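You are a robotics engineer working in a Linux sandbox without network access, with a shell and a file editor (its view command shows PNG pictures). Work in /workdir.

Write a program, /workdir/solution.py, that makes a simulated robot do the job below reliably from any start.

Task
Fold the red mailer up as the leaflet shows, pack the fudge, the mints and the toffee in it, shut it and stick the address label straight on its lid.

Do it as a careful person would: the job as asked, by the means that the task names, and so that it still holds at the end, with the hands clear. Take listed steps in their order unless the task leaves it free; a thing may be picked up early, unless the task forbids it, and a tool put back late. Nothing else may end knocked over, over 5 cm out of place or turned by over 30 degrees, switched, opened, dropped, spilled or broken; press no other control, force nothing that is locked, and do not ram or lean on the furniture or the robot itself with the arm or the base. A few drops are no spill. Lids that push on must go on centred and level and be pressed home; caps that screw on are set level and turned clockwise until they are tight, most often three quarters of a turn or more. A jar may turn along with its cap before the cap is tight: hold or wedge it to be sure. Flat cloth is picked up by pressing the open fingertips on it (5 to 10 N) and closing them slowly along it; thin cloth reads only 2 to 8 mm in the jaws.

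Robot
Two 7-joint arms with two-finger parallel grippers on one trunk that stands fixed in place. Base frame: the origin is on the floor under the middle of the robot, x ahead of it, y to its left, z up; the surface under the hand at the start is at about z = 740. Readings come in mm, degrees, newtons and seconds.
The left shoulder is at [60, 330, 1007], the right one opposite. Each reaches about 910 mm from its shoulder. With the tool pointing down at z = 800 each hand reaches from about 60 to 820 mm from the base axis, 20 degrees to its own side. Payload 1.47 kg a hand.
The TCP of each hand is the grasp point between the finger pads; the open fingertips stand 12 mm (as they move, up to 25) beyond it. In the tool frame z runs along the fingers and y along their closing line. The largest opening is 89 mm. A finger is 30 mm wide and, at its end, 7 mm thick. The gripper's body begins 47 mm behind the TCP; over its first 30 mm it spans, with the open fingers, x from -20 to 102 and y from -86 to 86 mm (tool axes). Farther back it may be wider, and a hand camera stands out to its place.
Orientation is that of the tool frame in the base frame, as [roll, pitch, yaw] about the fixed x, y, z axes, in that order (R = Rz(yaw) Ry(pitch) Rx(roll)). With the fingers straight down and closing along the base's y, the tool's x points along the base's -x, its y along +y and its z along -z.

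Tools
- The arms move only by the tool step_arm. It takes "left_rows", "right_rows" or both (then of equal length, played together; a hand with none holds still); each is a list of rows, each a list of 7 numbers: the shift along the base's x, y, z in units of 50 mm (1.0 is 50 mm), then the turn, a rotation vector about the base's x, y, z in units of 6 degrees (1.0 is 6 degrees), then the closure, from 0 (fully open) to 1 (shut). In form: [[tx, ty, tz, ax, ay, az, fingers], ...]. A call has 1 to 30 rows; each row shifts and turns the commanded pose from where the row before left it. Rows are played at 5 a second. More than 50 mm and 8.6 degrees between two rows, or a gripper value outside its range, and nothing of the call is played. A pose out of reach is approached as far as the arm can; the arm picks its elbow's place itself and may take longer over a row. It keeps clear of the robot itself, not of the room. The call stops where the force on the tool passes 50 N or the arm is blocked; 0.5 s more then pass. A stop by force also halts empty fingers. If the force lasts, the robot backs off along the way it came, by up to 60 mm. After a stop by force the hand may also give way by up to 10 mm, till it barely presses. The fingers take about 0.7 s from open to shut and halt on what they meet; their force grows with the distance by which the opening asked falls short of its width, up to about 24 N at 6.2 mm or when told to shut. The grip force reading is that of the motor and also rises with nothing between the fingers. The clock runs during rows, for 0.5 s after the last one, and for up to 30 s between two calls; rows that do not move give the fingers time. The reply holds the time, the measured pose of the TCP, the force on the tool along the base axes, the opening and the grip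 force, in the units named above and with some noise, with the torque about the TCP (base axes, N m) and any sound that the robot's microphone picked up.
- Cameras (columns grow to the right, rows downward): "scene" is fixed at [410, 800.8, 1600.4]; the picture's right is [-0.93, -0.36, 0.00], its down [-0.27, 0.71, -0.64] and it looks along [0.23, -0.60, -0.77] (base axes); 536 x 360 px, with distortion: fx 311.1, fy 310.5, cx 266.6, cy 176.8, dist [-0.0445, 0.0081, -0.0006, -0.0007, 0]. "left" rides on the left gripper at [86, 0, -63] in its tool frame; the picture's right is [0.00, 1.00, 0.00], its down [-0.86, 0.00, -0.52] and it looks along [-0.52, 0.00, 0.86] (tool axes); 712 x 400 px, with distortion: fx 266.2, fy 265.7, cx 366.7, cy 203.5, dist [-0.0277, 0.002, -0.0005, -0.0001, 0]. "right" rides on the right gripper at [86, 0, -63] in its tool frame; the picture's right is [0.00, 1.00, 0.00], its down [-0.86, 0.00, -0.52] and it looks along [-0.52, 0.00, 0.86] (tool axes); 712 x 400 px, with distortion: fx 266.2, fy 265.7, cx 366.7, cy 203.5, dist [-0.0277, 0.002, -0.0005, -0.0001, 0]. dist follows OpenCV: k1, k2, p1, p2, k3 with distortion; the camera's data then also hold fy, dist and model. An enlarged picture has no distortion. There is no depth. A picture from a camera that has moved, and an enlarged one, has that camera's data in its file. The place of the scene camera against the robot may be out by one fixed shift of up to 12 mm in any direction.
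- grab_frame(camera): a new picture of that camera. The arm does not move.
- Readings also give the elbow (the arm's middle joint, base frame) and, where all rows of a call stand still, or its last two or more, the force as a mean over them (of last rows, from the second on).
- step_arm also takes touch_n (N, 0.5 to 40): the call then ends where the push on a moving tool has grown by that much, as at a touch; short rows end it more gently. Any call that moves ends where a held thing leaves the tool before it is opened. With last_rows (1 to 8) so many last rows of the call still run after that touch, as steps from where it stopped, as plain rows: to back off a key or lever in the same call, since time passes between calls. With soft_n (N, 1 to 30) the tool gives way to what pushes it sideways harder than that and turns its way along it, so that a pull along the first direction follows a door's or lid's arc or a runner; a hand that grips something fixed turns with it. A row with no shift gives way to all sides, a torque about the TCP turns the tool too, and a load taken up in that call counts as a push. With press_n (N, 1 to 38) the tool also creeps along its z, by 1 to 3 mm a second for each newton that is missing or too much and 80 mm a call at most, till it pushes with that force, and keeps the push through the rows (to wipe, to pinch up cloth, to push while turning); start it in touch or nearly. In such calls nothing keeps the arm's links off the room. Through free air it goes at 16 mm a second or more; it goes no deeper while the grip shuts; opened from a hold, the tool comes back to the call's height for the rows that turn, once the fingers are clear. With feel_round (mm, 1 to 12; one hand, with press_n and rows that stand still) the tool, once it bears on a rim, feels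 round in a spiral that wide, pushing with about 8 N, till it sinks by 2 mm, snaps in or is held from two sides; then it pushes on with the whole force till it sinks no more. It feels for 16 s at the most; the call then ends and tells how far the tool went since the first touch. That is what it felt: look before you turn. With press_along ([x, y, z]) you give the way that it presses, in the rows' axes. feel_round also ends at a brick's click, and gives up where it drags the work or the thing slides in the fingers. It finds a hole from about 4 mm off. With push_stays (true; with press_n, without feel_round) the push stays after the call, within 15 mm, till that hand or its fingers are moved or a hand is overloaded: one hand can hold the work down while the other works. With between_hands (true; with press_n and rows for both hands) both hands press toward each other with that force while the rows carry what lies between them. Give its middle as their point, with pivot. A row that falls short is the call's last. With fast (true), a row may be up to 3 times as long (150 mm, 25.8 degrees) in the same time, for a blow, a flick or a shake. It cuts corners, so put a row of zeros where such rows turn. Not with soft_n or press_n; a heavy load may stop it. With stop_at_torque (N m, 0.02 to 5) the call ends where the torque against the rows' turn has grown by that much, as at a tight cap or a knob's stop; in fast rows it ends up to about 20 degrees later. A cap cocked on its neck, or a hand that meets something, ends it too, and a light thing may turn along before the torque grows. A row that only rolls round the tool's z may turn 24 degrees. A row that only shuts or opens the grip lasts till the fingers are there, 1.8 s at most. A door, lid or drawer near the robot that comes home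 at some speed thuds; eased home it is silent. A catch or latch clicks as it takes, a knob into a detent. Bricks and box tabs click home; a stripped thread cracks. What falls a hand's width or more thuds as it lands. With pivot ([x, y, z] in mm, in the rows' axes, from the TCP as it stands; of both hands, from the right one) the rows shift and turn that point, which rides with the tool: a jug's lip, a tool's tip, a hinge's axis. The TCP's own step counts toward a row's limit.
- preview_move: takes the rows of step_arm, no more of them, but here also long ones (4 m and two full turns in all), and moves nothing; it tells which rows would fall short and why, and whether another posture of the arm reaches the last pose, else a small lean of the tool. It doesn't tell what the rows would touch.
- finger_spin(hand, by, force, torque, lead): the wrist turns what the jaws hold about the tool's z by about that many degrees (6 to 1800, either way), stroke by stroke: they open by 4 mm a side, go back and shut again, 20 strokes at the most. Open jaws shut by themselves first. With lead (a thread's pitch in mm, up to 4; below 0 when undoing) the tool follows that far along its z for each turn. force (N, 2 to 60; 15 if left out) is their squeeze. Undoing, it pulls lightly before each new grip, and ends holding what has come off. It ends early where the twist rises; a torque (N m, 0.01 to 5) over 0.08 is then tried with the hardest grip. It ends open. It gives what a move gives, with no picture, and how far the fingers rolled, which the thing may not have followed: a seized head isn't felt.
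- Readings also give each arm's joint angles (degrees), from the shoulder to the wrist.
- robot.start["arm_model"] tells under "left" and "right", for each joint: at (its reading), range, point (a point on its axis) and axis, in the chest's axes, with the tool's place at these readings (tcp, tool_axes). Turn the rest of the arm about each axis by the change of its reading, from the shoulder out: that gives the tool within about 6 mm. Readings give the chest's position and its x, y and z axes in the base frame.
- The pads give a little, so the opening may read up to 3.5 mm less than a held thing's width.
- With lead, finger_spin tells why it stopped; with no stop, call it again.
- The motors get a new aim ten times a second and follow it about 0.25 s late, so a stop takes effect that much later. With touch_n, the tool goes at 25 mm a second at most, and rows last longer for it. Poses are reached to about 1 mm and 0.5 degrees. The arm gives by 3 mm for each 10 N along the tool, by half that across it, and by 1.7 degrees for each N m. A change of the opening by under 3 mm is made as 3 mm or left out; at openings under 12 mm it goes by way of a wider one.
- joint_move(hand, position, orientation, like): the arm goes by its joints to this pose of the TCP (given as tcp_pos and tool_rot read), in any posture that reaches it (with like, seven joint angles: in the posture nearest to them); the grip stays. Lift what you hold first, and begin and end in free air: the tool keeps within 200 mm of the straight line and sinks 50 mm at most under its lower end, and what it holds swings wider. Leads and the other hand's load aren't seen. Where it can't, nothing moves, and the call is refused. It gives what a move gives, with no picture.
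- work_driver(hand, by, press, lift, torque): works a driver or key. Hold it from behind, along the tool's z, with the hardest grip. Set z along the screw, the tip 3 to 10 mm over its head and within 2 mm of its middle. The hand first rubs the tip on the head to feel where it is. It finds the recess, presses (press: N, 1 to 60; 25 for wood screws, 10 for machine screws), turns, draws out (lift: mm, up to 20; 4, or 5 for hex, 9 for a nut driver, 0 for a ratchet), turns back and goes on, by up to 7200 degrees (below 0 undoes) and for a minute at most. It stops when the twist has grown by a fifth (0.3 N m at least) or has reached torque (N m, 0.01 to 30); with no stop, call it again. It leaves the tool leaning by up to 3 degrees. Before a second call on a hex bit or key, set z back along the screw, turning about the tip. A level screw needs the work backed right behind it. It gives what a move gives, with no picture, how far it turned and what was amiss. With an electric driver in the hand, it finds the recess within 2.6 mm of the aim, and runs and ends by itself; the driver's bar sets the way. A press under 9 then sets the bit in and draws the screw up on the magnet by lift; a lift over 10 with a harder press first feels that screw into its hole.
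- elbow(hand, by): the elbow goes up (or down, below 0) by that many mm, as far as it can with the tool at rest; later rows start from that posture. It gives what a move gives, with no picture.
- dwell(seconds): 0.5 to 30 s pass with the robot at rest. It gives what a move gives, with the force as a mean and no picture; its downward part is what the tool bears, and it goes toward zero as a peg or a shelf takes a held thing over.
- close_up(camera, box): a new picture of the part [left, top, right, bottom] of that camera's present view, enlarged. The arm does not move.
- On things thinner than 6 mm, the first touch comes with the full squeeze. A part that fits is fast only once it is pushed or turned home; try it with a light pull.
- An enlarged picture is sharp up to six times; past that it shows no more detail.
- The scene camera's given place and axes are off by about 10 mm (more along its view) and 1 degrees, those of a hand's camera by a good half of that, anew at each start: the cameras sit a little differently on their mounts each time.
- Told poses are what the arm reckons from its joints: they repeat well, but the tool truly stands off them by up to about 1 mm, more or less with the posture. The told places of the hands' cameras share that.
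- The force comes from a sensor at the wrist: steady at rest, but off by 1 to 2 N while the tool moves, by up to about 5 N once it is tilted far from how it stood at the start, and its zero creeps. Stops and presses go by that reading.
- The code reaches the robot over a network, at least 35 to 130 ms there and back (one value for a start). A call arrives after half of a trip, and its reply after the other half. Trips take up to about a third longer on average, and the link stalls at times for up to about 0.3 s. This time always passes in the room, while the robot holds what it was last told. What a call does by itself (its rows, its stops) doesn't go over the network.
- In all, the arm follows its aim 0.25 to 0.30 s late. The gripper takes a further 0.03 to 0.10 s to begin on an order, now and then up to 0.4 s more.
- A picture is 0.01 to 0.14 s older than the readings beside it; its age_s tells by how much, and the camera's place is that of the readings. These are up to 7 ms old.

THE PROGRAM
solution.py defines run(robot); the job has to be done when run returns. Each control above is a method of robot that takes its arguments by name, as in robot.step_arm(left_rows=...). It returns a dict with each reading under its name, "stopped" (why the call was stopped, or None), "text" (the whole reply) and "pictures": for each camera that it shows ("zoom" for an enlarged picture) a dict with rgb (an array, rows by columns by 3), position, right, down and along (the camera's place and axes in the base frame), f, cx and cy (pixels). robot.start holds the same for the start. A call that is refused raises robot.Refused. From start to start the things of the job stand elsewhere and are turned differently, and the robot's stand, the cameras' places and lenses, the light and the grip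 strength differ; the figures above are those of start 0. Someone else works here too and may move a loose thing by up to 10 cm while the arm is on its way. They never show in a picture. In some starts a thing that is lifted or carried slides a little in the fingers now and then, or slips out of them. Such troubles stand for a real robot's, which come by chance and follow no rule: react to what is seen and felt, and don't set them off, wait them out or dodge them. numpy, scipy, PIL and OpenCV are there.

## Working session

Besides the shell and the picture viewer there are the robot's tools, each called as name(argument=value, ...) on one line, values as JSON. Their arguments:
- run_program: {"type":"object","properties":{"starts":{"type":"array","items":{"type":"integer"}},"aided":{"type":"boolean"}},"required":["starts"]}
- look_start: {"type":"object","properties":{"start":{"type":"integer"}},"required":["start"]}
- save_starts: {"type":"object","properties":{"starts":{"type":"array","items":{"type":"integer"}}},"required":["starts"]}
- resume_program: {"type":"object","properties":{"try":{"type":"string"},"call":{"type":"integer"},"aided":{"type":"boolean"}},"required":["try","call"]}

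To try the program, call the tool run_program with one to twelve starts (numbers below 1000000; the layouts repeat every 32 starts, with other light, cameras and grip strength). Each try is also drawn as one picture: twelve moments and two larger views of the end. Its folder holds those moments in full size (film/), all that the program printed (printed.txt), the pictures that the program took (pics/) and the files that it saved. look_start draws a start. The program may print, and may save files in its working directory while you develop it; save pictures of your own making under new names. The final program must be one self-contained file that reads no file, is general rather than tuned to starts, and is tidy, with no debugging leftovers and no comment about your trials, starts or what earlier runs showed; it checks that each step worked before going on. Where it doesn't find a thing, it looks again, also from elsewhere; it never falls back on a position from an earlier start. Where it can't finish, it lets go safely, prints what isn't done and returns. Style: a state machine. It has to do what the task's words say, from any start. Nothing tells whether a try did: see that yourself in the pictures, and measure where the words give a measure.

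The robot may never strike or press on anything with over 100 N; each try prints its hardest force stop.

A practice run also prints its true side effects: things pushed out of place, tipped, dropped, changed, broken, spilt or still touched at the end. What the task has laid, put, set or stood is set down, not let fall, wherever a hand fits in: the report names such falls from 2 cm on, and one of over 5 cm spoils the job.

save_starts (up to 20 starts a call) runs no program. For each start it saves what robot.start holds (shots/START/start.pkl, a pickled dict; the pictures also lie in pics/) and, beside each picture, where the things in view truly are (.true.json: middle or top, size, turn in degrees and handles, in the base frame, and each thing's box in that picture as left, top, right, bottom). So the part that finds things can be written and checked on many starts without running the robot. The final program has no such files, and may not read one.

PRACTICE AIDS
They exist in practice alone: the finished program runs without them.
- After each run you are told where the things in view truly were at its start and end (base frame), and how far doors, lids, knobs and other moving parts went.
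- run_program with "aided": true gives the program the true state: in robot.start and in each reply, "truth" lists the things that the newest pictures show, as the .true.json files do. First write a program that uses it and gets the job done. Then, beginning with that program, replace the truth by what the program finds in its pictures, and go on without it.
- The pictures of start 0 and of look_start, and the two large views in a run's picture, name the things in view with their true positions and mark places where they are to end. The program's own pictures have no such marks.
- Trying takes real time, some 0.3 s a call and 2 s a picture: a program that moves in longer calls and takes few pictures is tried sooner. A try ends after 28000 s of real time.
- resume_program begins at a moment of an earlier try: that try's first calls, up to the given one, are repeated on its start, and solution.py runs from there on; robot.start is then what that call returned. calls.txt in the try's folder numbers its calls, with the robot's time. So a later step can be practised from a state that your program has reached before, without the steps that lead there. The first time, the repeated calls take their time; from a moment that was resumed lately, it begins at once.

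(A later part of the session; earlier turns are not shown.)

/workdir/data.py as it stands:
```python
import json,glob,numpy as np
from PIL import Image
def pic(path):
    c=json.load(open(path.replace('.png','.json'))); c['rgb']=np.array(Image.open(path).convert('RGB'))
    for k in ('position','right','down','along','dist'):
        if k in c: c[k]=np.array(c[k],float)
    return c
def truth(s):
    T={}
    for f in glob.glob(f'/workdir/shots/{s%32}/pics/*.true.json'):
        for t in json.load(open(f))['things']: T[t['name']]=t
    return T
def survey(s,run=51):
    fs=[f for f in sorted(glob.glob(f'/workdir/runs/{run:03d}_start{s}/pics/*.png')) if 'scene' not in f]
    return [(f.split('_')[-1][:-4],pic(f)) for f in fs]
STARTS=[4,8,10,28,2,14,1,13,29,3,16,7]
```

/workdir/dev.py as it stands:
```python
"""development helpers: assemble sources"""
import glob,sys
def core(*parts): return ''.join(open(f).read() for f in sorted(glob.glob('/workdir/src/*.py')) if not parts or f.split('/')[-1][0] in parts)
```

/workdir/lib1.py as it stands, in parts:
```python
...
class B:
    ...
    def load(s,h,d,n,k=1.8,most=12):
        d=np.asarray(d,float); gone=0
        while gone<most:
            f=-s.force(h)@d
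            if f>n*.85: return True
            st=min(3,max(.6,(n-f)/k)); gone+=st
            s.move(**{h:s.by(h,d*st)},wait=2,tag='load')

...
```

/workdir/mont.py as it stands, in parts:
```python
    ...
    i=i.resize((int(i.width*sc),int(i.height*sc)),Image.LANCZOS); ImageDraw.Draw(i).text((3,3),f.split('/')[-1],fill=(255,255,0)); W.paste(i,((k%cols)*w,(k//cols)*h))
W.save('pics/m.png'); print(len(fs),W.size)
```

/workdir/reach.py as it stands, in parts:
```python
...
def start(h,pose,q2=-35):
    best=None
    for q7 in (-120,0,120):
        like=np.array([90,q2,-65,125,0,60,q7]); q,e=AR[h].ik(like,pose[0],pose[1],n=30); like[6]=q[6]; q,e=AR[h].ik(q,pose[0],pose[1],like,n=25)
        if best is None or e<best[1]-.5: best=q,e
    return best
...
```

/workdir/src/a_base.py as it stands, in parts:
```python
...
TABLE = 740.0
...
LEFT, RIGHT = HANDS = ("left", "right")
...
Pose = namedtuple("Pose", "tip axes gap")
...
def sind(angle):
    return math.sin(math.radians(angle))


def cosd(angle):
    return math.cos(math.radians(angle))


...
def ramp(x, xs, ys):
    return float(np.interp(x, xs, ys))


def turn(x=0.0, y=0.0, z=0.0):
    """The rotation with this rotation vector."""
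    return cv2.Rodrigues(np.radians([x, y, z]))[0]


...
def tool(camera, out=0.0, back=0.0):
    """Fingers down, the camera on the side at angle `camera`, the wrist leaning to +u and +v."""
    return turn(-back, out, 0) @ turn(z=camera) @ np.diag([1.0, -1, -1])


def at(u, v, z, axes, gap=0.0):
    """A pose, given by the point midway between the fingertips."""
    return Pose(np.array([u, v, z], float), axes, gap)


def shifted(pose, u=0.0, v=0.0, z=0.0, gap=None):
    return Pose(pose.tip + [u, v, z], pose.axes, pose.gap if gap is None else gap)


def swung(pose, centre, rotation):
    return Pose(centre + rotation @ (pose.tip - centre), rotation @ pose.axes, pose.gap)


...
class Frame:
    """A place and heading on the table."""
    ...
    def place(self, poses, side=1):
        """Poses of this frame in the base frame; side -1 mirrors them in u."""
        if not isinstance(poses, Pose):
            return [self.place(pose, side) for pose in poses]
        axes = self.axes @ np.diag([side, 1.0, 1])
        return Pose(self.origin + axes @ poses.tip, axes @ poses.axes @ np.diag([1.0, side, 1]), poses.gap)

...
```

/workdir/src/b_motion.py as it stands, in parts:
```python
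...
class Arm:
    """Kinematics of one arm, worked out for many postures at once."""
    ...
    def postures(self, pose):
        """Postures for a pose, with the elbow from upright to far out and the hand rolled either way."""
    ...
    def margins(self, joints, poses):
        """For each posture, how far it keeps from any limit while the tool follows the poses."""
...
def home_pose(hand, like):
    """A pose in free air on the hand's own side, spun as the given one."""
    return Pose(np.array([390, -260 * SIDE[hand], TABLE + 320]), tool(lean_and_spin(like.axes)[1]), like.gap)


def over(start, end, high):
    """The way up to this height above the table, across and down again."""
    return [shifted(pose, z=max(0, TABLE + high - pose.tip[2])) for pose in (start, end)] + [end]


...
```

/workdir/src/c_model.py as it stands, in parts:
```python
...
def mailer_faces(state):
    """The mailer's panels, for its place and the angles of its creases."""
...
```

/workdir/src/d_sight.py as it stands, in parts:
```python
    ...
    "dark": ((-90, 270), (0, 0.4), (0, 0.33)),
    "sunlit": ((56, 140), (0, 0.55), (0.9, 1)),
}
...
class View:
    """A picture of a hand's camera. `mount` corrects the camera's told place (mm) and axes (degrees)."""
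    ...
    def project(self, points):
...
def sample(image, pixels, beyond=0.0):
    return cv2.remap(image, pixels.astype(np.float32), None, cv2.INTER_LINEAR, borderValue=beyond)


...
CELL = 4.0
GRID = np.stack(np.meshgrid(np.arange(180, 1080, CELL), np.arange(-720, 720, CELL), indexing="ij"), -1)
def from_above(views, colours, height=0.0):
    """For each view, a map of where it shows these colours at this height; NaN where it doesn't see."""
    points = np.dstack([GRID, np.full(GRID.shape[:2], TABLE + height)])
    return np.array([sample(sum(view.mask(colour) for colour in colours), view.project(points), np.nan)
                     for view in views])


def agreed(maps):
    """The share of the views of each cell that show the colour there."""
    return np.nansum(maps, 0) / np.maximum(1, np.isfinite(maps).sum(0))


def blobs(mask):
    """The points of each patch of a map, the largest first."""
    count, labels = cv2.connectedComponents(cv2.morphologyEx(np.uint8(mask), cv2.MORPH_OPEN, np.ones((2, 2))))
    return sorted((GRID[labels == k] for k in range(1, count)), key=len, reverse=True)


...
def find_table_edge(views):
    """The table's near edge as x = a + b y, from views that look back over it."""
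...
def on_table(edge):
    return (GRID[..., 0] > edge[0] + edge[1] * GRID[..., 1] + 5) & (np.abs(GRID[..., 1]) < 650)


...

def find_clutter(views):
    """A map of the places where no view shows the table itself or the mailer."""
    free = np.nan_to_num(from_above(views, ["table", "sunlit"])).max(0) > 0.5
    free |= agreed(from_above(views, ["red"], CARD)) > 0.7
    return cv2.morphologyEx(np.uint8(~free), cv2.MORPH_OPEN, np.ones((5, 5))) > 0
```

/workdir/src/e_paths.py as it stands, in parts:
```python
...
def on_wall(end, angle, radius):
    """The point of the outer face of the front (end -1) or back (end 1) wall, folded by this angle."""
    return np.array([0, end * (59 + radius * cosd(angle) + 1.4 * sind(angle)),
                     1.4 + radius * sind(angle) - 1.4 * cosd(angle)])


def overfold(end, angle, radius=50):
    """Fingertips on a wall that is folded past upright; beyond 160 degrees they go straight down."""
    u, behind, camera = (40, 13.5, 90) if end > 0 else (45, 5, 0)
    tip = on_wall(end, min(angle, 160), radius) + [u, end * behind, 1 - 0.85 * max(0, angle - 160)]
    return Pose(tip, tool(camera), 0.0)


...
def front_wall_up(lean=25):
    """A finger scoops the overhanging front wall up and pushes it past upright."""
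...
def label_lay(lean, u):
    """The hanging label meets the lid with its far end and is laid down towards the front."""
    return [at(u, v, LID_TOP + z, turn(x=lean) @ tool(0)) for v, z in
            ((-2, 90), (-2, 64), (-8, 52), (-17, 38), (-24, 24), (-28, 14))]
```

```bash
cd /workdir && cat > margins2.py <<'EOF'
import dev,pickle,sys,time
exec(dev.core('a','b','c','e'))
st=pickle.load(open('shots/0/start.pkl','rb')); arm=Arm(st,RIGHT)
ys=(-150,-100,-50,0,50,100,150); xs=(350,400,450,500)
def table(n,poses,high=130):
    row=[]
    for x in xs:
        r=[]
        for y in ys:
            P=Frame(x,y,-90).place(poses); home=home_pose(RIGHT,P[0])
            r.append('%3d'%max(-9,arm.margins(arm.postures(home),[home]+over(home,P[0],high)+P).max()))
        row.append(''.join(r))
    print(f'{n:14s}',' |'.join(row),flush=True)
if __name__=='__main__':
  for cam,out in ((0,0),(0,20),(180,0),(180,20),(30,15),(-30,15)):
    f=lambda t:swung(at(30,-63,0,tool(cam,out),86),np.array([0,-70,0]),turn(x=t))
    table(f'seesaw {cam} {out}',[shifted(f(0),z=60),f(0),f(21),f(0)])
  for cam,out in ((0,20),(0,35),(90,0),(90,20),(45,20),(-45,20),(180,20)):
    P=[p._replace(axes=p.axes@tool(0).T@tool(cam,out)) for p in front_wall_up(25)+FRONT_WALL_FREE]
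    table(f'front {cam} {out}',P)
  for cam,out in ((0,20),(180,0),(180,20)):
    P=[p._replace(axes=p.axes@tool(0).T@tool(cam,out)) for p in label_lay(45,20)]
    table(f'lay {cam} {out}',P)
EOF
python3 margins2.py
```

```text
seesaw 0 0      -9  3 -9 11 14 15  8 | -9 -9 12 16 16  9  2 | -9 11 12 15 12 12  7 | 12 15 15 17 15  9  3
seesaw 0 20      5 -9 -9 -9 12 13 13 |  8  1 -9  0 14 13 14 | 16 14 20 13 15 15 13 | 28 26 21 14 13 13 13
seesaw 180 0     8 16 23 28 30 30 28 | 17 23 29 30 30 30 28 | 25 30 30 30 30 30 27 | 30 30 30 29 30 30 26
seesaw 180 20    0  5 16 24 12 13 13 | 14 16 22 29 18 13 14 | 23 24 30 30 21 15 13 | 30 30 30 30 22 13 13
seesaw 30 15     0  4 -9 -7 15 12 13 | 14 15  5 15 14 13 12 | 20 23 15 14 15 14 13 | 29 29 19 14 14 15 13
seesaw -30 15   -9  0  0  0 10  8 -9 |  0  0  0 15 13 13  8 |  0  0 15 14 15 12  9 | 15 13 12 14 14 15  8
front 0 20      -9 -9 -9 -9 -9 -9 -9 | -9 -9 -9 -9 -9 -9 -9 | -9 -9 -9 -9 12 -9 -9 |  0  4 -9  9 -9 -9 -9
front 0 35      -9 -9 -9 -9 -9 -9  9 | -9 -9 -9 -9 -9 -9  0 | -9 -9 -9 -9 -9 -9 -9 |  4  5 11  0 -9 -9 -9
front 90 0      -9 -9  0 15 23 28 23 | -9 -9  5 17 25 30 23 | -9  3 15 20 27 30 30 |  7 15 21 24 30 30 30
front 90 20     -9 -9 -9 -9 -9 -9 -9 | -9 -9 -9  0 15  5 -7 | -9 -9 -1 12 20 14 14 |  0  6 14 19 26 19  7
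front 45 20     -9 -9 -9 -9 -9 -9 -9 | -9 -9 -9 -9 -9 -9 -7 | -9 -9 -1 10 12 -3 -6 |  0  6 13 19 10  4  5
front -45 20    -9 -9 -9 -9 -9  1 -4 | -9 -9 -9  0  6  5 -7 | -9 -9 -1  6 12  6  1 |  0  4  6  6  6  6  6
front 180 20    -9 -9 -9 -9 -9  6 12 | -9 -9 -9  0 15  5 -4 | -9 -9 -1 12 20 14 14 |  0  6 14 19 26 19  7
lay 0 20        -9 -9 -9 -5 -9 13 12 | -6 -8 -9 -9 -9 -7  7 | 10  5 -9 -9 -9 -9  2 | 14 -9 -9 -9 -9 -9 -9
lay 180 0       -6 10 20 28 30 30 28 | 10 17 25 30 30 30 30 | 17 24 30 30 30 30 30 | 26 29 30 30 30 30 30
lay 180 20      -9 -8  4 18 25 29 30 | -2  3 14 22 29 26 29 | 14 16 21 28 30 18 22 | 23 25 29 30 30 20 21
```

```bash
cd /workdir && cat > t.py <<'EOF'
from margins2 import *
def fw(lean,cam,out=0,endcam=0,u=45):
    def finger(angle, radius, past, press, slope):
        along, ahead = np.array([0, -sind(slope), cosd(slope)]), np.array([0, cosd(slope), sind(slope)])
        return Pose(on_wall(-1, angle, radius) + [u, 0, 0] - past * along - (6.5 - press) * ahead,
                    tool(ramp(angle,[70,120],[cam,endcam]), out, -slope), 0.0)
    return ([at(u+30, -140, 70, tool(cam, out, -lean)), finger(0, 58, 15, -10, lean)]
            + [finger(angle, 58, 15, 0, lean) for angle in (0, 20, 40, 60)]
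            + [finger(angle, ramp(angle, [65, 110], [43, 50]), 0, 0, ramp(angle, [65, 100], [lean, 0]))
               for angle in range(70, 131, 10)]+[overfold(-1,170)._replace(axes=tool(endcam))])
for a in ((25,90),(25,60),(25,45),(25,30),(25,45,-12),(25,0,-12),(25,90,-12),(25,180,0,180),(25,-90,0,-90),(25,-90,0,0)):
    table(str(a).replace(' ',''),fw(*a))
table('smooth90',[at(-20,28,100,tool(90,25,10)),at(-20,-30,60,tool(90,25,10))])
table('smooth0',[at(-20,28,100,tool(0,25,10)),at(-20,-30,60,tool(0,25,10))])
EOF
python3 t.py
```

```text
(25,90)         -9 -9  0 14 23 28 19 | -9 -9  5 18 25 27 23 | -9  3 14 20 27 30 21 |  7 15 21 24 30 27 23
(25,60)         -9 -9  0 13 20 24 19 | -9 -9  5 18 23 24 21 | -9  3  9 18 24 23 21 |  7 15 19 21 26 27 21
(25,45)         -9 -9 -3 13 10 14 17 | -9 -9 -9  9 14 19 16 | -9  3  4  8 20 18 13 |  7 15 11 12 21 16 18
(25,30)         -9 -9 -3 13 13  6  6 | -9 -9 -9  9 10  5 12 | -9 -9 -9  3 10 14 11 |  7  6 -9 12 15 16  8
(25,45,-12)     -9  1 13 16 20 18 11 | -8  7 16 21 23 18 14 |  4 14 21 25 24 21 13 | 15 19 24 27 24 20 17
(25,0,-12)      -9 -2 13 21 14  6  0 | -9  0 14 19 11  4 -1 | -9  4 17 14  8  2  0 | -9  7 14 10  5  3 -3
(25,90,-12)     -9  1 16 24 28 20 14 | -8  7 18 25 27 21 14 |  4 15 21 28 29 22 14 | 15 21 26 30 29 21 20
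(25,180,0,180)  -9 -9 -2 14 23 28 23 | -9 -9  1 17 25 30 23 | -9  3 12 20 27 30 30 |  7 15 21 24 30 30 30
(25,-90,0,-90)  -9 -9  0 15 23 28 20 | -9 -9  5 17 25 26 20 | -9  3 15 20 27 22 20 |  7 15 21 22 22 20 18
(25,-90,0,0)    -9 -9 -9 -9 -9 -9 -9 | -9 -9 -9 -9 -9 -9 -9 | -9 -9 -9 -9 -9 -9 -9 | -9 -9 -9 -9 -9 -9 -9
smooth90        26 30 30 30 30 30 30 | 30 30 30 30 30 30 30 | 30 30 30 30 30 30 30 | 30 30 30 30 30 30 30
smooth0         25 28 30 30 30 30 30 | 30 30 30 30 30 30 30 | 30 30 30 30 30 30 30 | 30 30 30 30 30 30 30
```

```bash
cd /workdir && grep -l scoop runs/*/printed.txt | tail -4; for r in $(grep -l scoop runs/*/printed.txt | tail -2); do echo $r; grep -A14 scoop $r | cut -c1-200 | head -24; done; ls runs/046_*/ runs/046_*/pics | head -30; sed -n 150,200p lib1.py | cut -c1-200 | grep -v '^MODEL'
```

```text
runs/025_start0/printed.txt
runs/034_start21/printed.txt
runs/034_start29/printed.txt
runs/035_start0/printed.txt
runs/034_start29/printed.txt
  36.6 scoop      r [  46.1 -118.8  -19.3] F[ 1.6 -5.  -0.4] g0.0
  38.6 s          r [  47.2 -115.4   -8. ] F[ 1.8 -4.9 -3.5] g0.0
  TRUTH front_wall=12 red mailer:[537.0, 9.0, 741.0],-91.0,0
  40.8 s          r [  46.6 -109.6    9.5] F[ 1.4 -3.2 -3.5] g0.0
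  TRUTH front_wall=30 red mailer:[537.0, 9.0, 741.0],-90.0,0
  43.5 s          r [ 45.8 -91.1  30.7] F[ 2.  -4.4 -0.9] g0.0
  TRUTH front_wall=58 red mailer:[537.0, 9.0, 741.0],-90.0,0
  47.2 p          r [ 44.3 -36.1  38. ] F[ 0.1 -4.   0.4] g0.0
  TRUTH front_wall=125 red mailer:[538.0, 9.0, 741.0],-90.0,0
   over 140 140.7 [ 0.8 -4.9  0.8]  TRUTH front_wall=135 Lfront_ear=-1 Rfront_ear=-1 red mailer:[538.0, 9.0, 741.0],-90.0,0
   over 152 149.9 [  3.1 -10.2   8.1]  TRUTH front_wall=143 Lfront_ear=-17 Rfront_ear=-17 red mailer:[538.0, 9.0, 741.0],-90.0,0
   over 164 157.1 [  4.3 -12.2  15.7]  TRUTH front_wall=151 Lfront_ear=-42 Rfront_ear=-42 red mailer:[538.0, 9.0, 741.0],-90.0,0
   over 176 165.6 [  5.9 -10.7  20.3]  TRUTH front_wall=161 Lfront_ear=-77 Rfront_ear=-77 red mailer:[538.0, 9.0, 741.0],-90.0,0
  TRUTH front_wall=88 Lfront_ear=-37 Rfront_ear=-37 red mailer:[539.0, 9.0, 741.0],-90.0,0
  TRUTH front_wall=88 Lfront_ear=-37 Rfront_ear=-37 red mailer:[539.0, 9.0, 741.0],-90.0,0
runs/035_start0/printed.txt
 106.1 scoop      r [  45.4 -118.1  -18.2] F[ 1.9 -3.8 -0.7] g0.0
 111.2 s          r [ 45.1 -90.2  32.4] F[ 1.9 -3.6 -1.3] g0.0
  TRUTH back_wall=89 front_wall=58 Lback_ear=-31 Lfront_ear=1 red mailer:[449.0, 74.0, 741.0],-89.0,0
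 114.9 p          r [ 43.4 -36.2  39.8] F[ 0.1 -4.   0.6] g0.0
  TRUTH back_wall=89 front_wall=124 Lback_ear=-31 Lfront_ear=1 red mailer:[449.0, 73.0, 741.0],-88.0,0
   over 150 145.5 [-0.3 -6.9  6.4]  TRUTH back_wall=88 front_wall=141 Lback_ear=-31 Lfront_ear=-14 Rfront_ear=-14 red mailer:[453.0, 73.0, 741.0],-87.0,0
   over 162 153.9 [  1.  -10.1  14.5]  TRUTH back_wall=88 front_wall=149 Lback_ear=-31 Lfront_ear=-35 Rfront_ear=-35 red mailer:[453.0, 73.0, 741.0],-87.0,0
   over 174 164.1 [ 1.2 -5.1 16.5]  TRUTH back_wall=88 front_wall=160 Lback_ear=-31 Lfront_ear=-76 Rfront_ear=-76 red mailer:[453.0, 73.0, 741.0],-87.0,0
   over 179 165.0 [ 3.2 -8.3 23.8]  TRUTH back_wall=88 front_wall=161 Lback_ear=-31 Lfront_ear=-79 Rfront_ear=-79 red mailer:[453.0, 73.0, 741.0],-87.0,0
   over 183 165.7 [  5.2 -10.6  29.8]  TRUTH back_wall=88 front_wall=162 Lback_ear=-31 Lfront_ear=-79 Rfront_ear=-79 red mailer:[453.0, 73.0, 741.0],-87.0,0
   over 186 166.0 [  5.9 -11.3  35.2]  TRUTH back_wall=88 front_wall=162 Lback_ear=-31 Lfront_ear=-79 Rfront_ear=-79 red mailer:[453.0, 73.0, 741.0],-87.0,0
  TRUTH back_wall=88 front_wall=94 Lback_ear=-31 Lfront_ear=-42 Rfront_ear=-42 red mailer:[453.0, 73.0, 741.0],-87.0,0
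  TRUTH back_wall=87 front_wall=94 Lback_ear=-31 Lfront_ear=-42 red mailer:[443.0, 72.0, 741.0],-86.0,0
 150.2 grip       l [-53.2 -60.2  16.3] F[-0.6  0.1  0. ] g2.7
  TRUTH back_wall=87 front_wall=90 Lback_ear=-31 Lfront_ear=-42 red mailer:[441.0, 71.0, 742.0],-86.0,0
runs/046_start0/:
calls.txt
film
film.png
log.pkl
pics
printed.txt
solution.py
state.pkl

runs/046_start0/pics:
345_right.json
345_right.png
347_right.json
347_right.png
349_right.json
349_right.png
351_right.json
351_right.png
353_right.json
353_right.png
355_right.json
355_right.png
357_right.json
357_right.png
360_right.json
360_right.png
362_right.json
362_right.png
364_right.json
    for c in ('left','right','scene'):
        b.take(b.r.grab_frame(camera=c))
        if all('red mailer '+n in b.now for n in names): break
    b.show()
def wallpose(b,sg,th,r,u,R):
    p=arc(r,th,u,sg,1.4); return b.pose((u,p[1]+sg*13.5,p[2]+1),R,0)
def overfold(b,h,sg,u,R,target,r=50,c=135):
    for i in range(9):
        b.move(**{h:wallpose(b,sg,min(c,160),r,u,R)[:1]+(R0:=b.F@R,0)} if c<=160 else {h:(wallpose(b,sg,160,r,u,R)[0]-[0,0,(c-160)*.85],b.F@R,0)},step=4,wait=1)
        t=b.tip(h); th=180-math.degrees(math.atan2(t[2]-3.9,59-sg*t[1]+13.5))
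        print('   over',round(c),round(th,1),b.force(h),end=''); b.look(h)
        if th>target-1 or b.force(h)[2]>34: break
        c+=min(12,(target-th)*1.3)
def front(b,target=157):
    b.frame(); RH=ori(-90,180,20); U=45
    b.move(left=[b.pose((-45,15,70),RH,0),b.pose((-45,18,10),RH,0)],right=b.pose((U+30,-140,90),ori(0,-90,25),0))
    b.hold(L,25)
    def scoop(th,pre):
        lam=25; a=np.array([0,-sind(lam),cosd(lam)]); n=np.array([0,cosd(lam),sind(lam)])
        return b.pose(np.array(arc(58,th,U,-1,1.4))-15*a-(6.5-pre)*n,ori(0,-90,lam),0)
    b.move(right=[scoop(0,-10),scoop(0,0)],step=20,tag='scoop')
    for ths in ((4,8,12),(20,30),(40,50,60)):
        b.move(right=[scoop(t,np.interp(t,[0,4,25,45],[0,3,3,0])) for t in ths],step=4,wait=1,tag='s'); b.look('right')
    def push(th):
        lam=max(0,25-(th-65)*.7); p=np.array(arc(np.interp(th,[65,110],[43,50]),th,U,-1,1.4))
        return b.pose(p-6.5*np.array([0,cosd(lam),sind(lam)]),ori(0,-90,lam),0)
    b.move(right=[push(t) for t in range(70,131,10)],step=6,wait=1,tag='p'); b.look('right')
    def at(c): 
        p=np.array(arc(50,min(c,160),U,-1,1.4)); return b.pose(p+[0,-5,1-max(0,c-160)*.85],ori(0),0)
    c=140
    for i in range(9):
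        b.move(right=at(c),step=4,wait=1)
        t=b.tip(R_); th=180-math.degrees(math.atan2(t[2]-3.9,59+t[1]+5))
        print('   over',round(c),round(th,1),b.force(R_),end=''); b.look('right')
        if th>target-1 or b.force(R_)[2]>34: break
        c+=min(12,(target-th)*1.3)
    b.move(right=[at(t) for t in (150,135,120,105,90)]+[b.pose((U,-90,60),ori(0),0),b.pose((U+60,-90,120),ori(0),0)],step=12); b.look('right')
def other(h): return L if h==R_ else R_
def rod(a,t):
    K=np.array([[0,-a[2],a[1]],[a[2],0,-a[0]],[-a[1],a[0],0]]); return np.eye(3)+math.sin(t)*K+(1-math.cos(t))*K@K
class Arm:
    def __init__(s,start,h):
        m=start['arm_model'][h]; s.q0=np.array(m['at']); s.rng=np.array(m['range']); c=np.array(start['chest position'])
        s.P=np.array(m['point'])+c; s.A=np.array(m['axis']); s.A/=np.linalg.norm(s.A,axis=1)[:,None]; s.t=np.array(m['tcp'])+c; s.R=np.array(m['tool_axes']).T; s.h=h
    def fk(s,q):
        R=np.eye(3); t=np.zeros(3); P=[];A=[]
        for p,a,d in zip(s.P,s.A,np.radians(q-s.q0)):
            P.append(R@p+t); A.append(R@a); Q=rod(a,d); t=t+R@(p-Q@p); R=R@Q
        return R@s.t+t,R@s.R,np.array(P),np.array(A)
    def step(s,q,p,R,w=200,damp=5,bias=None):
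        t,Q,P,A=s.fk(q); J=np.vstack([np.cross(A,t-P).T,w*A.T]); e=np.r_[p-t,w*Rot.from_matrix(R@Q.T).as_rotvec()]
```

```bash
cd /workdir && python3 - <<'EOF'
import data,json
T=data.truth(0)
for k,t in T.items():
    print({a:b for a,b in t.items() if a!='box'})
EOF
cat runs/050_*/printed.txt | cut -c1-200 | head -40; ls runs/050_*; 
```

```text
{'name': 'red mailer', 'centre': [525.0, 89.0, 741.0], 'size': [206.0, 118.0, 3.0], 'yaw': -85.0, 'tilt': 0, 'foot_top_z': [740.0, 743.0]}
{'name': 'fudge', 'centre': [573.0, 452.0, 749.0], 'size': [90.0, 50.0, 19.0], 'yaw': 178.0, 'tilt': 0, 'foot_top_z': [740.0, 759.0]}
{'name': 'red mailer inside', 'top': [529.0, 90.0, 743.0], 'size': [162.0, 91.0], 'yaw': -85.0}
{'name': 'mints', 'centre': [502.0, 538.0, 749.0], 'size': [75.0, 48.0, 18.0], 'yaw': -22.0, 'tilt': 0, 'foot_top_z': [740.0, 758.0]}
{'name': 'toffee', 'centre': [504.0, -200.0, 749.0], 'size': [90.0, 48.0, 19.0], 'yaw': -159.0, 'tilt': 0, 'foot_top_z': [740.0, 759.0]}
{'name': 'address label', 'centre': [749.0, -229.0, 810.0], 'size': [64.0, 92.0, 0.0], 'yaw': -56.0, 'tilt': 0, 'foot_top_z': [809.0, 811.0]}
{'name': 'red mailer right wall top', 'centre': [540.0, -75.0, 741.0], 'moves': 'turns', 'axis': [-1.0, -0.09, 0.0], 'pivot': [540.0, -71.0, 741.0], 'now': 0.0, 'shut_open': [90.0, 0.0]}
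{'name': 'red mailer right outer wall', 'centre': [537.0, -43.0, 741.0], 'moves': 'turns', 'axis': [-1.0, -0.09, 0.0], 'pivot': [534.0, -14.0, 741.0], 'now': -0.0, 'shut_open': [90.0, 0.0]}
{'name': 'red mailer right inner wall', 'centre': [543.0, -107.0, 741.0], 'handles': [[545.0, -127.0, 741.0]], 'moves': 'turns', 'axis': [-1.0, -0.09, 0.0], 'pivot': [540.0, -78.0, 741.0], 'now': 0.0, 'shut_open': [90.0, 0.0]}
{'name': 'red mailer right back ear', 'centre': [623.0, -28.0, 741.0], 'handles': [[621.0, -49.0, 741.0]], 'moves': 'turns', 'axis': [-1.0, -0.09, 0.0], 'pivot': [622.0, -2.0, 741.0], 'now': 0.0, 'shut_open': [90.0, 0.0]}
{'name': 'red mailer right front ear', 'centre': [450.0, -44.0, 741.0], 'handles': [[456.0, -65.0, 741.0]], 'moves': 'turns', 'axis': [-1.0, -0.09, 0.0], 'pivot': [446.0, -19.0, 741.0], 'now': -0.0, 'shut_open': [90.0, 0.0]}
{'name': 'red mailer left front ear', 'centre': [426.0, 206.0, 741.0], 'handles': [[428.0, 228.0, 741.0]], 'moves': 'turns', 'axis': [1.0, 0.09, 0.0], 'pivot': [427.0, 180.0, 741.0], 'now': -0.0, 'shut_open': [90.0, 0.0]}
{'name': 'red mailer right lid wing', 'centre': [710.0, -7.0, 741.0], 'handles': [[724.0, -26.0, 741.0]], 'moves': 'turns', 'axis': [-1.0, -0.09, 0.0], 'pivot': [705.0, 14.0, 741.0], 'now': 0.0, 'shut_open': [90.0, 0.0]}
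{'name': 'red mailer back wall', 'centre': [612.0, 97.0, 741.0], 'moves': 'turns', 'axis': [0.09, -1.0, 0.0], 'pivot': [583.0, 95.0, 741.0], 'now': -0.0, 'shut_open': [90.0, 0.0]}
{'name': 'red mailer front wall', 'centre': [437.0, 81.0, 741.0], 'moves': 'turns', 'axis': [-0.09, 1.0, 0.0], 'pivot': [466.0, 84.0, 741.0], 'now': 0.0, 'shut_open': [90.0, 0.0]}
{'name': 'red mailer left inner wall', 'centre': [506.0, 285.0, 741.0], 'handles': [[504.0, 306.0, 741.0]], 'moves': 'turns', 'axis': [1.0, 0.09, 0.0], 'pivot': [509.0, 256.0, 741.0], 'now': 0.0, 'shut_open': [90.0, 0.0]}
    [ -0.6  23.2 123. ] -84.0 51 [828.0, 898.0]
 551.3 lay        r [ -0.5   2.6 122.7] F[-0.6 -0.2  0.3] g0.3
    [-0.6 23.2 97. ] -84.0 51 [802.0, 872.0]
 553.0 lay        r [  0.1  -3.7 110.2] F[-0.2 -0.2  0.7] g0.3
    [ 0.3 22.1 90. ] -84.0 39 [801.0, 860.0]
 554.9 lay        r [  0.  -13.2  96.7] F[-0.1 -0.3  0.5] g0.3
    [-0.2 17.1 84. ] -84.0 28 [801.0, 846.0]
 556.6 lay        r [  0.1 -19.5  82.2] F[-0.7  0.7  0.3] g0.3
    [ 0.3 12.  76. ] -84.0 15 [801.0, 832.0]
 558.1 lay        r [ -0.3 -23.4  72.8] F[-0.4  0.4  0.7] g0.3
    [-0.1  9.1 71. ] -84.0 3 [800.0, 822.0]
 566.3 touch      l [ 1.3 28.3 65.3] F[-0.4  0.1  0.6] g0.0
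    [-0.1  9.1 71. ] -84.0 1 [800.0, 822.0]
 567.8 open       r [ -0.5 -22.9  74.3] F[-0.3 -0.2  0.4] g13.9
    [-0.3  7.1 69. ] -84.0 1 [800.0, 818.0]
 569.9 out        r [  0.  -62.7 104.5] F[-0.5 -0.1  0.4] g13.9
    [-0.6  4.1 61. ] -84.0 1 [799.0, 802.0]
 574.1 touch      l [-0.3  0.  64.3] F[-0.2  0.3 -0.5] g0.0
    [-0.6  4.1 60. ] -84.0 2 [797.0, 802.0]
 576.9 touch      l [  0.3 -29.5  62.8] F[-0.3  0.2  0.9] g0.0
    [-0.6  4.1 60. ] -84.0 2 [797.0, 802.0]
    [-0.6  4.1 60. ] -84.0 2 [797.0, 802.0]
  TRUTH back_wall=91 front_wall=90 Linner_wall=97 Llid_wing=90 Louter_wall=90 Lwall_top=82 lid=92 Rinner_wall=94 Rlid_wing=91 Router_wall=90 Rwall_top=86 tuck_flap=88
calls.txt
film
film.png
log.pkl
pics
printed.txt
solution.py
state.pkl
```

```bash
cd /workdir && python3 - <<'EOF'
import re
s=open('src/d_sight.py').read()
i=s.index('def find_clutter')
s=s[:i]+'''def find_easel(views, blank, where):
    """The corners of the largest patch, other than the mailer, in which no view shows the table."""
    free = np.uint8(np.nan_to_num(from_above(views, ["table", "sunlit", "mints", "toffee"])).max(0) > 0.5)
    for face in mailer_faces(blank):
        cv2.fillPoly(free, [np.int32((face.rim[:, 1::-1] - GRID[0, 0, ::-1]) / CELL + 0.5)], 1)
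    patches = blobs(cv2.morphologyEx(np.uint8(where & (free == 0)), cv2.MORPH_OPEN, np.ones((9, 9))))
    if not patches or len(patches[0]) * CELL ** 2 < 20000:
        return None
    return cv2.convexHull(np.float32(patches[0]))[:, 0]
'''
s=s.replace('"sunlit": ((56, 140), (0, 0.55), (0.9, 1)),','"sunlit": ((57, 140), (0.05, 0.55), (0.9, 1)),')
s=s.replace('''    return (GRID[..., 0] > edge[0] + edge[1] * GRID[..., 1] + 5) & (np.abs(GRID[..., 1]) < 650)''','''    depth = GRID[..., 0] - edge[0] - edge[1] * GRID[..., 1]
    return (depth > 5) & (depth < 640) & (np.abs(GRID[..., 1]) < 600)''')
open('src/d_sight.py','w').write(s)
EOF
cat > t.py <<'EOF'
import dev,pickle,data,time
from PIL import Image
exec(dev.core('a','c','d'))
cal=pickle.load(open('cal.pkl','rb')); ims=[]
for s in data.STARTS:
    blank,mounts=cal[s]; V=[View(p,mounts[h]) for h,p in data.survey(s)[:8]]
    edge=find_table_edge(V[-2:]); w=on_table(edge); E=find_easel(V,blank,w)
    pts=np.dstack([GRID,np.full(GRID.shape[:2],TABLE)])
    im=np.nanmedian([np.dstack([sample(np.ascontiguousarray(v.rgb[...,k]),v.project(pts),np.nan) for k in range(3)]) for v in V],0)
    im=np.ascontiguousarray(np.nan_to_num(im).astype('u1'))
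    if E is not None: cv2.polylines(im,[np.int32((E[:,::-1]-GRID[0,0,::-1])/CELL)],True,(255,0,255),1)
    im=np.ascontiguousarray(im[::-1,::-1]); cv2.putText(im,str(s),(5,20),0,.7,(255,255,0),2); ims.append(im); print(s,edge.round(3),None if E is None else len(E))
Image.fromarray(np.vstack([np.hstack(ims[i:i+4]) for i in (0,4,8)])).save('pics/m.png')
EOF
python3 t.py 2>&1 | grep -v -i warn
```

```text
4 [ 2.82e+02 -2.00e-03] 14
8 [ 4.3e+02 -2.0e-03] 14
10 [3.3e+02 2.0e-03] 10
28 [3.79e+02 2.00e-03] 10
2 [ 3.3e+02 -2.0e-03] 13
14 [3.3e+02 2.0e-03] 13
1 [ 2.82e+02 -2.00e-03] 14
13 [2.82e+02 2.00e-03] 13
29 [4.3e+02 2.0e-03] 13
3 [4.31e+02 1.00e-02] 9
16 [2.8e+02 1.0e-02] 18
7 [3.3e+02 2.0e-03] 17
```

View /workdir/pics/m.png

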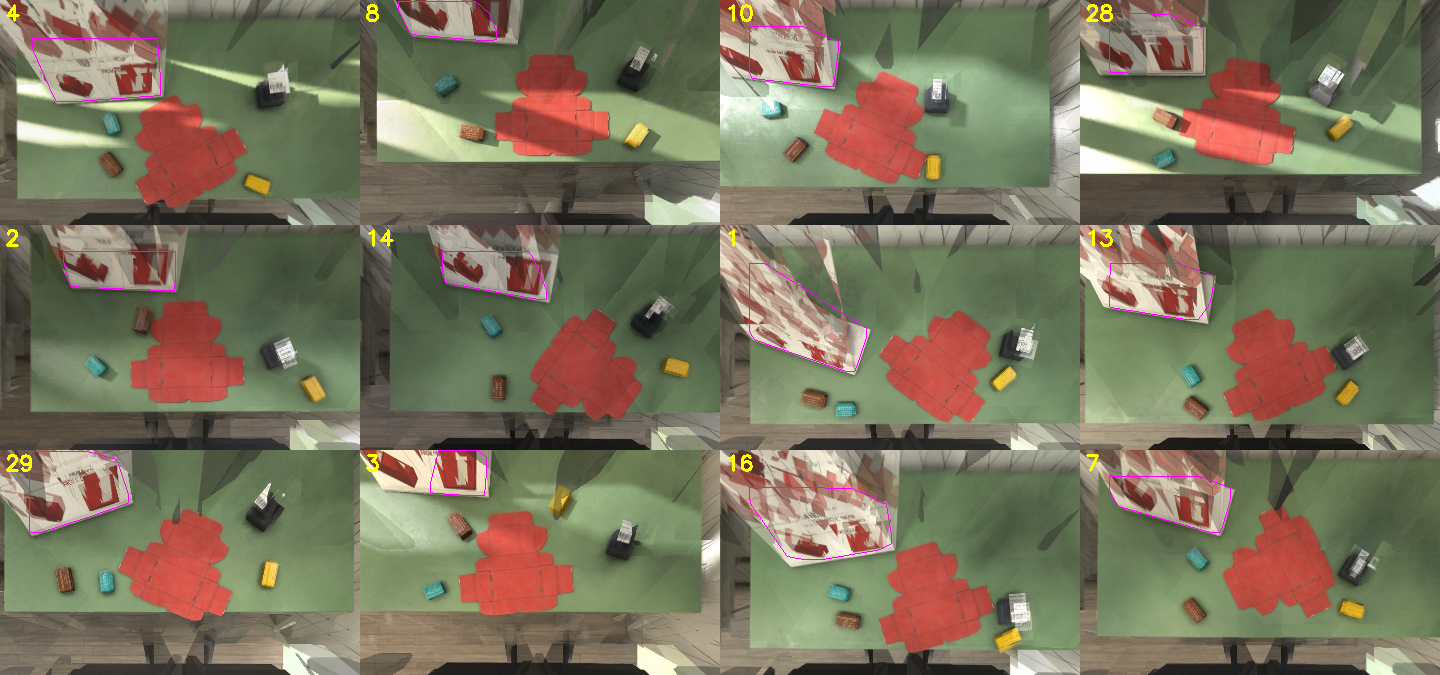

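```bash
cd /workdir && python3 - <<'EOF'
s=open('src/d_sight.py').read()
s=s.replace('''free = np.uint8(np.nan_to_num(from_above(views, ["table", "sunlit", "mints", "toffee"])).max(0) > 0.5)''','''free = np.uint8(agreed(from_above(views, ["table", "sunlit", "mints", "toffee"])) > 0.3)''')
s=s.replace("in which no view shows the table","in which hardly a view shows the table")
open('src/d_sight.py','w').write(s)
EOF
python3 t.py 2>&1 >/dev/null | grep -v -i warn
```

```text
(no output)
```

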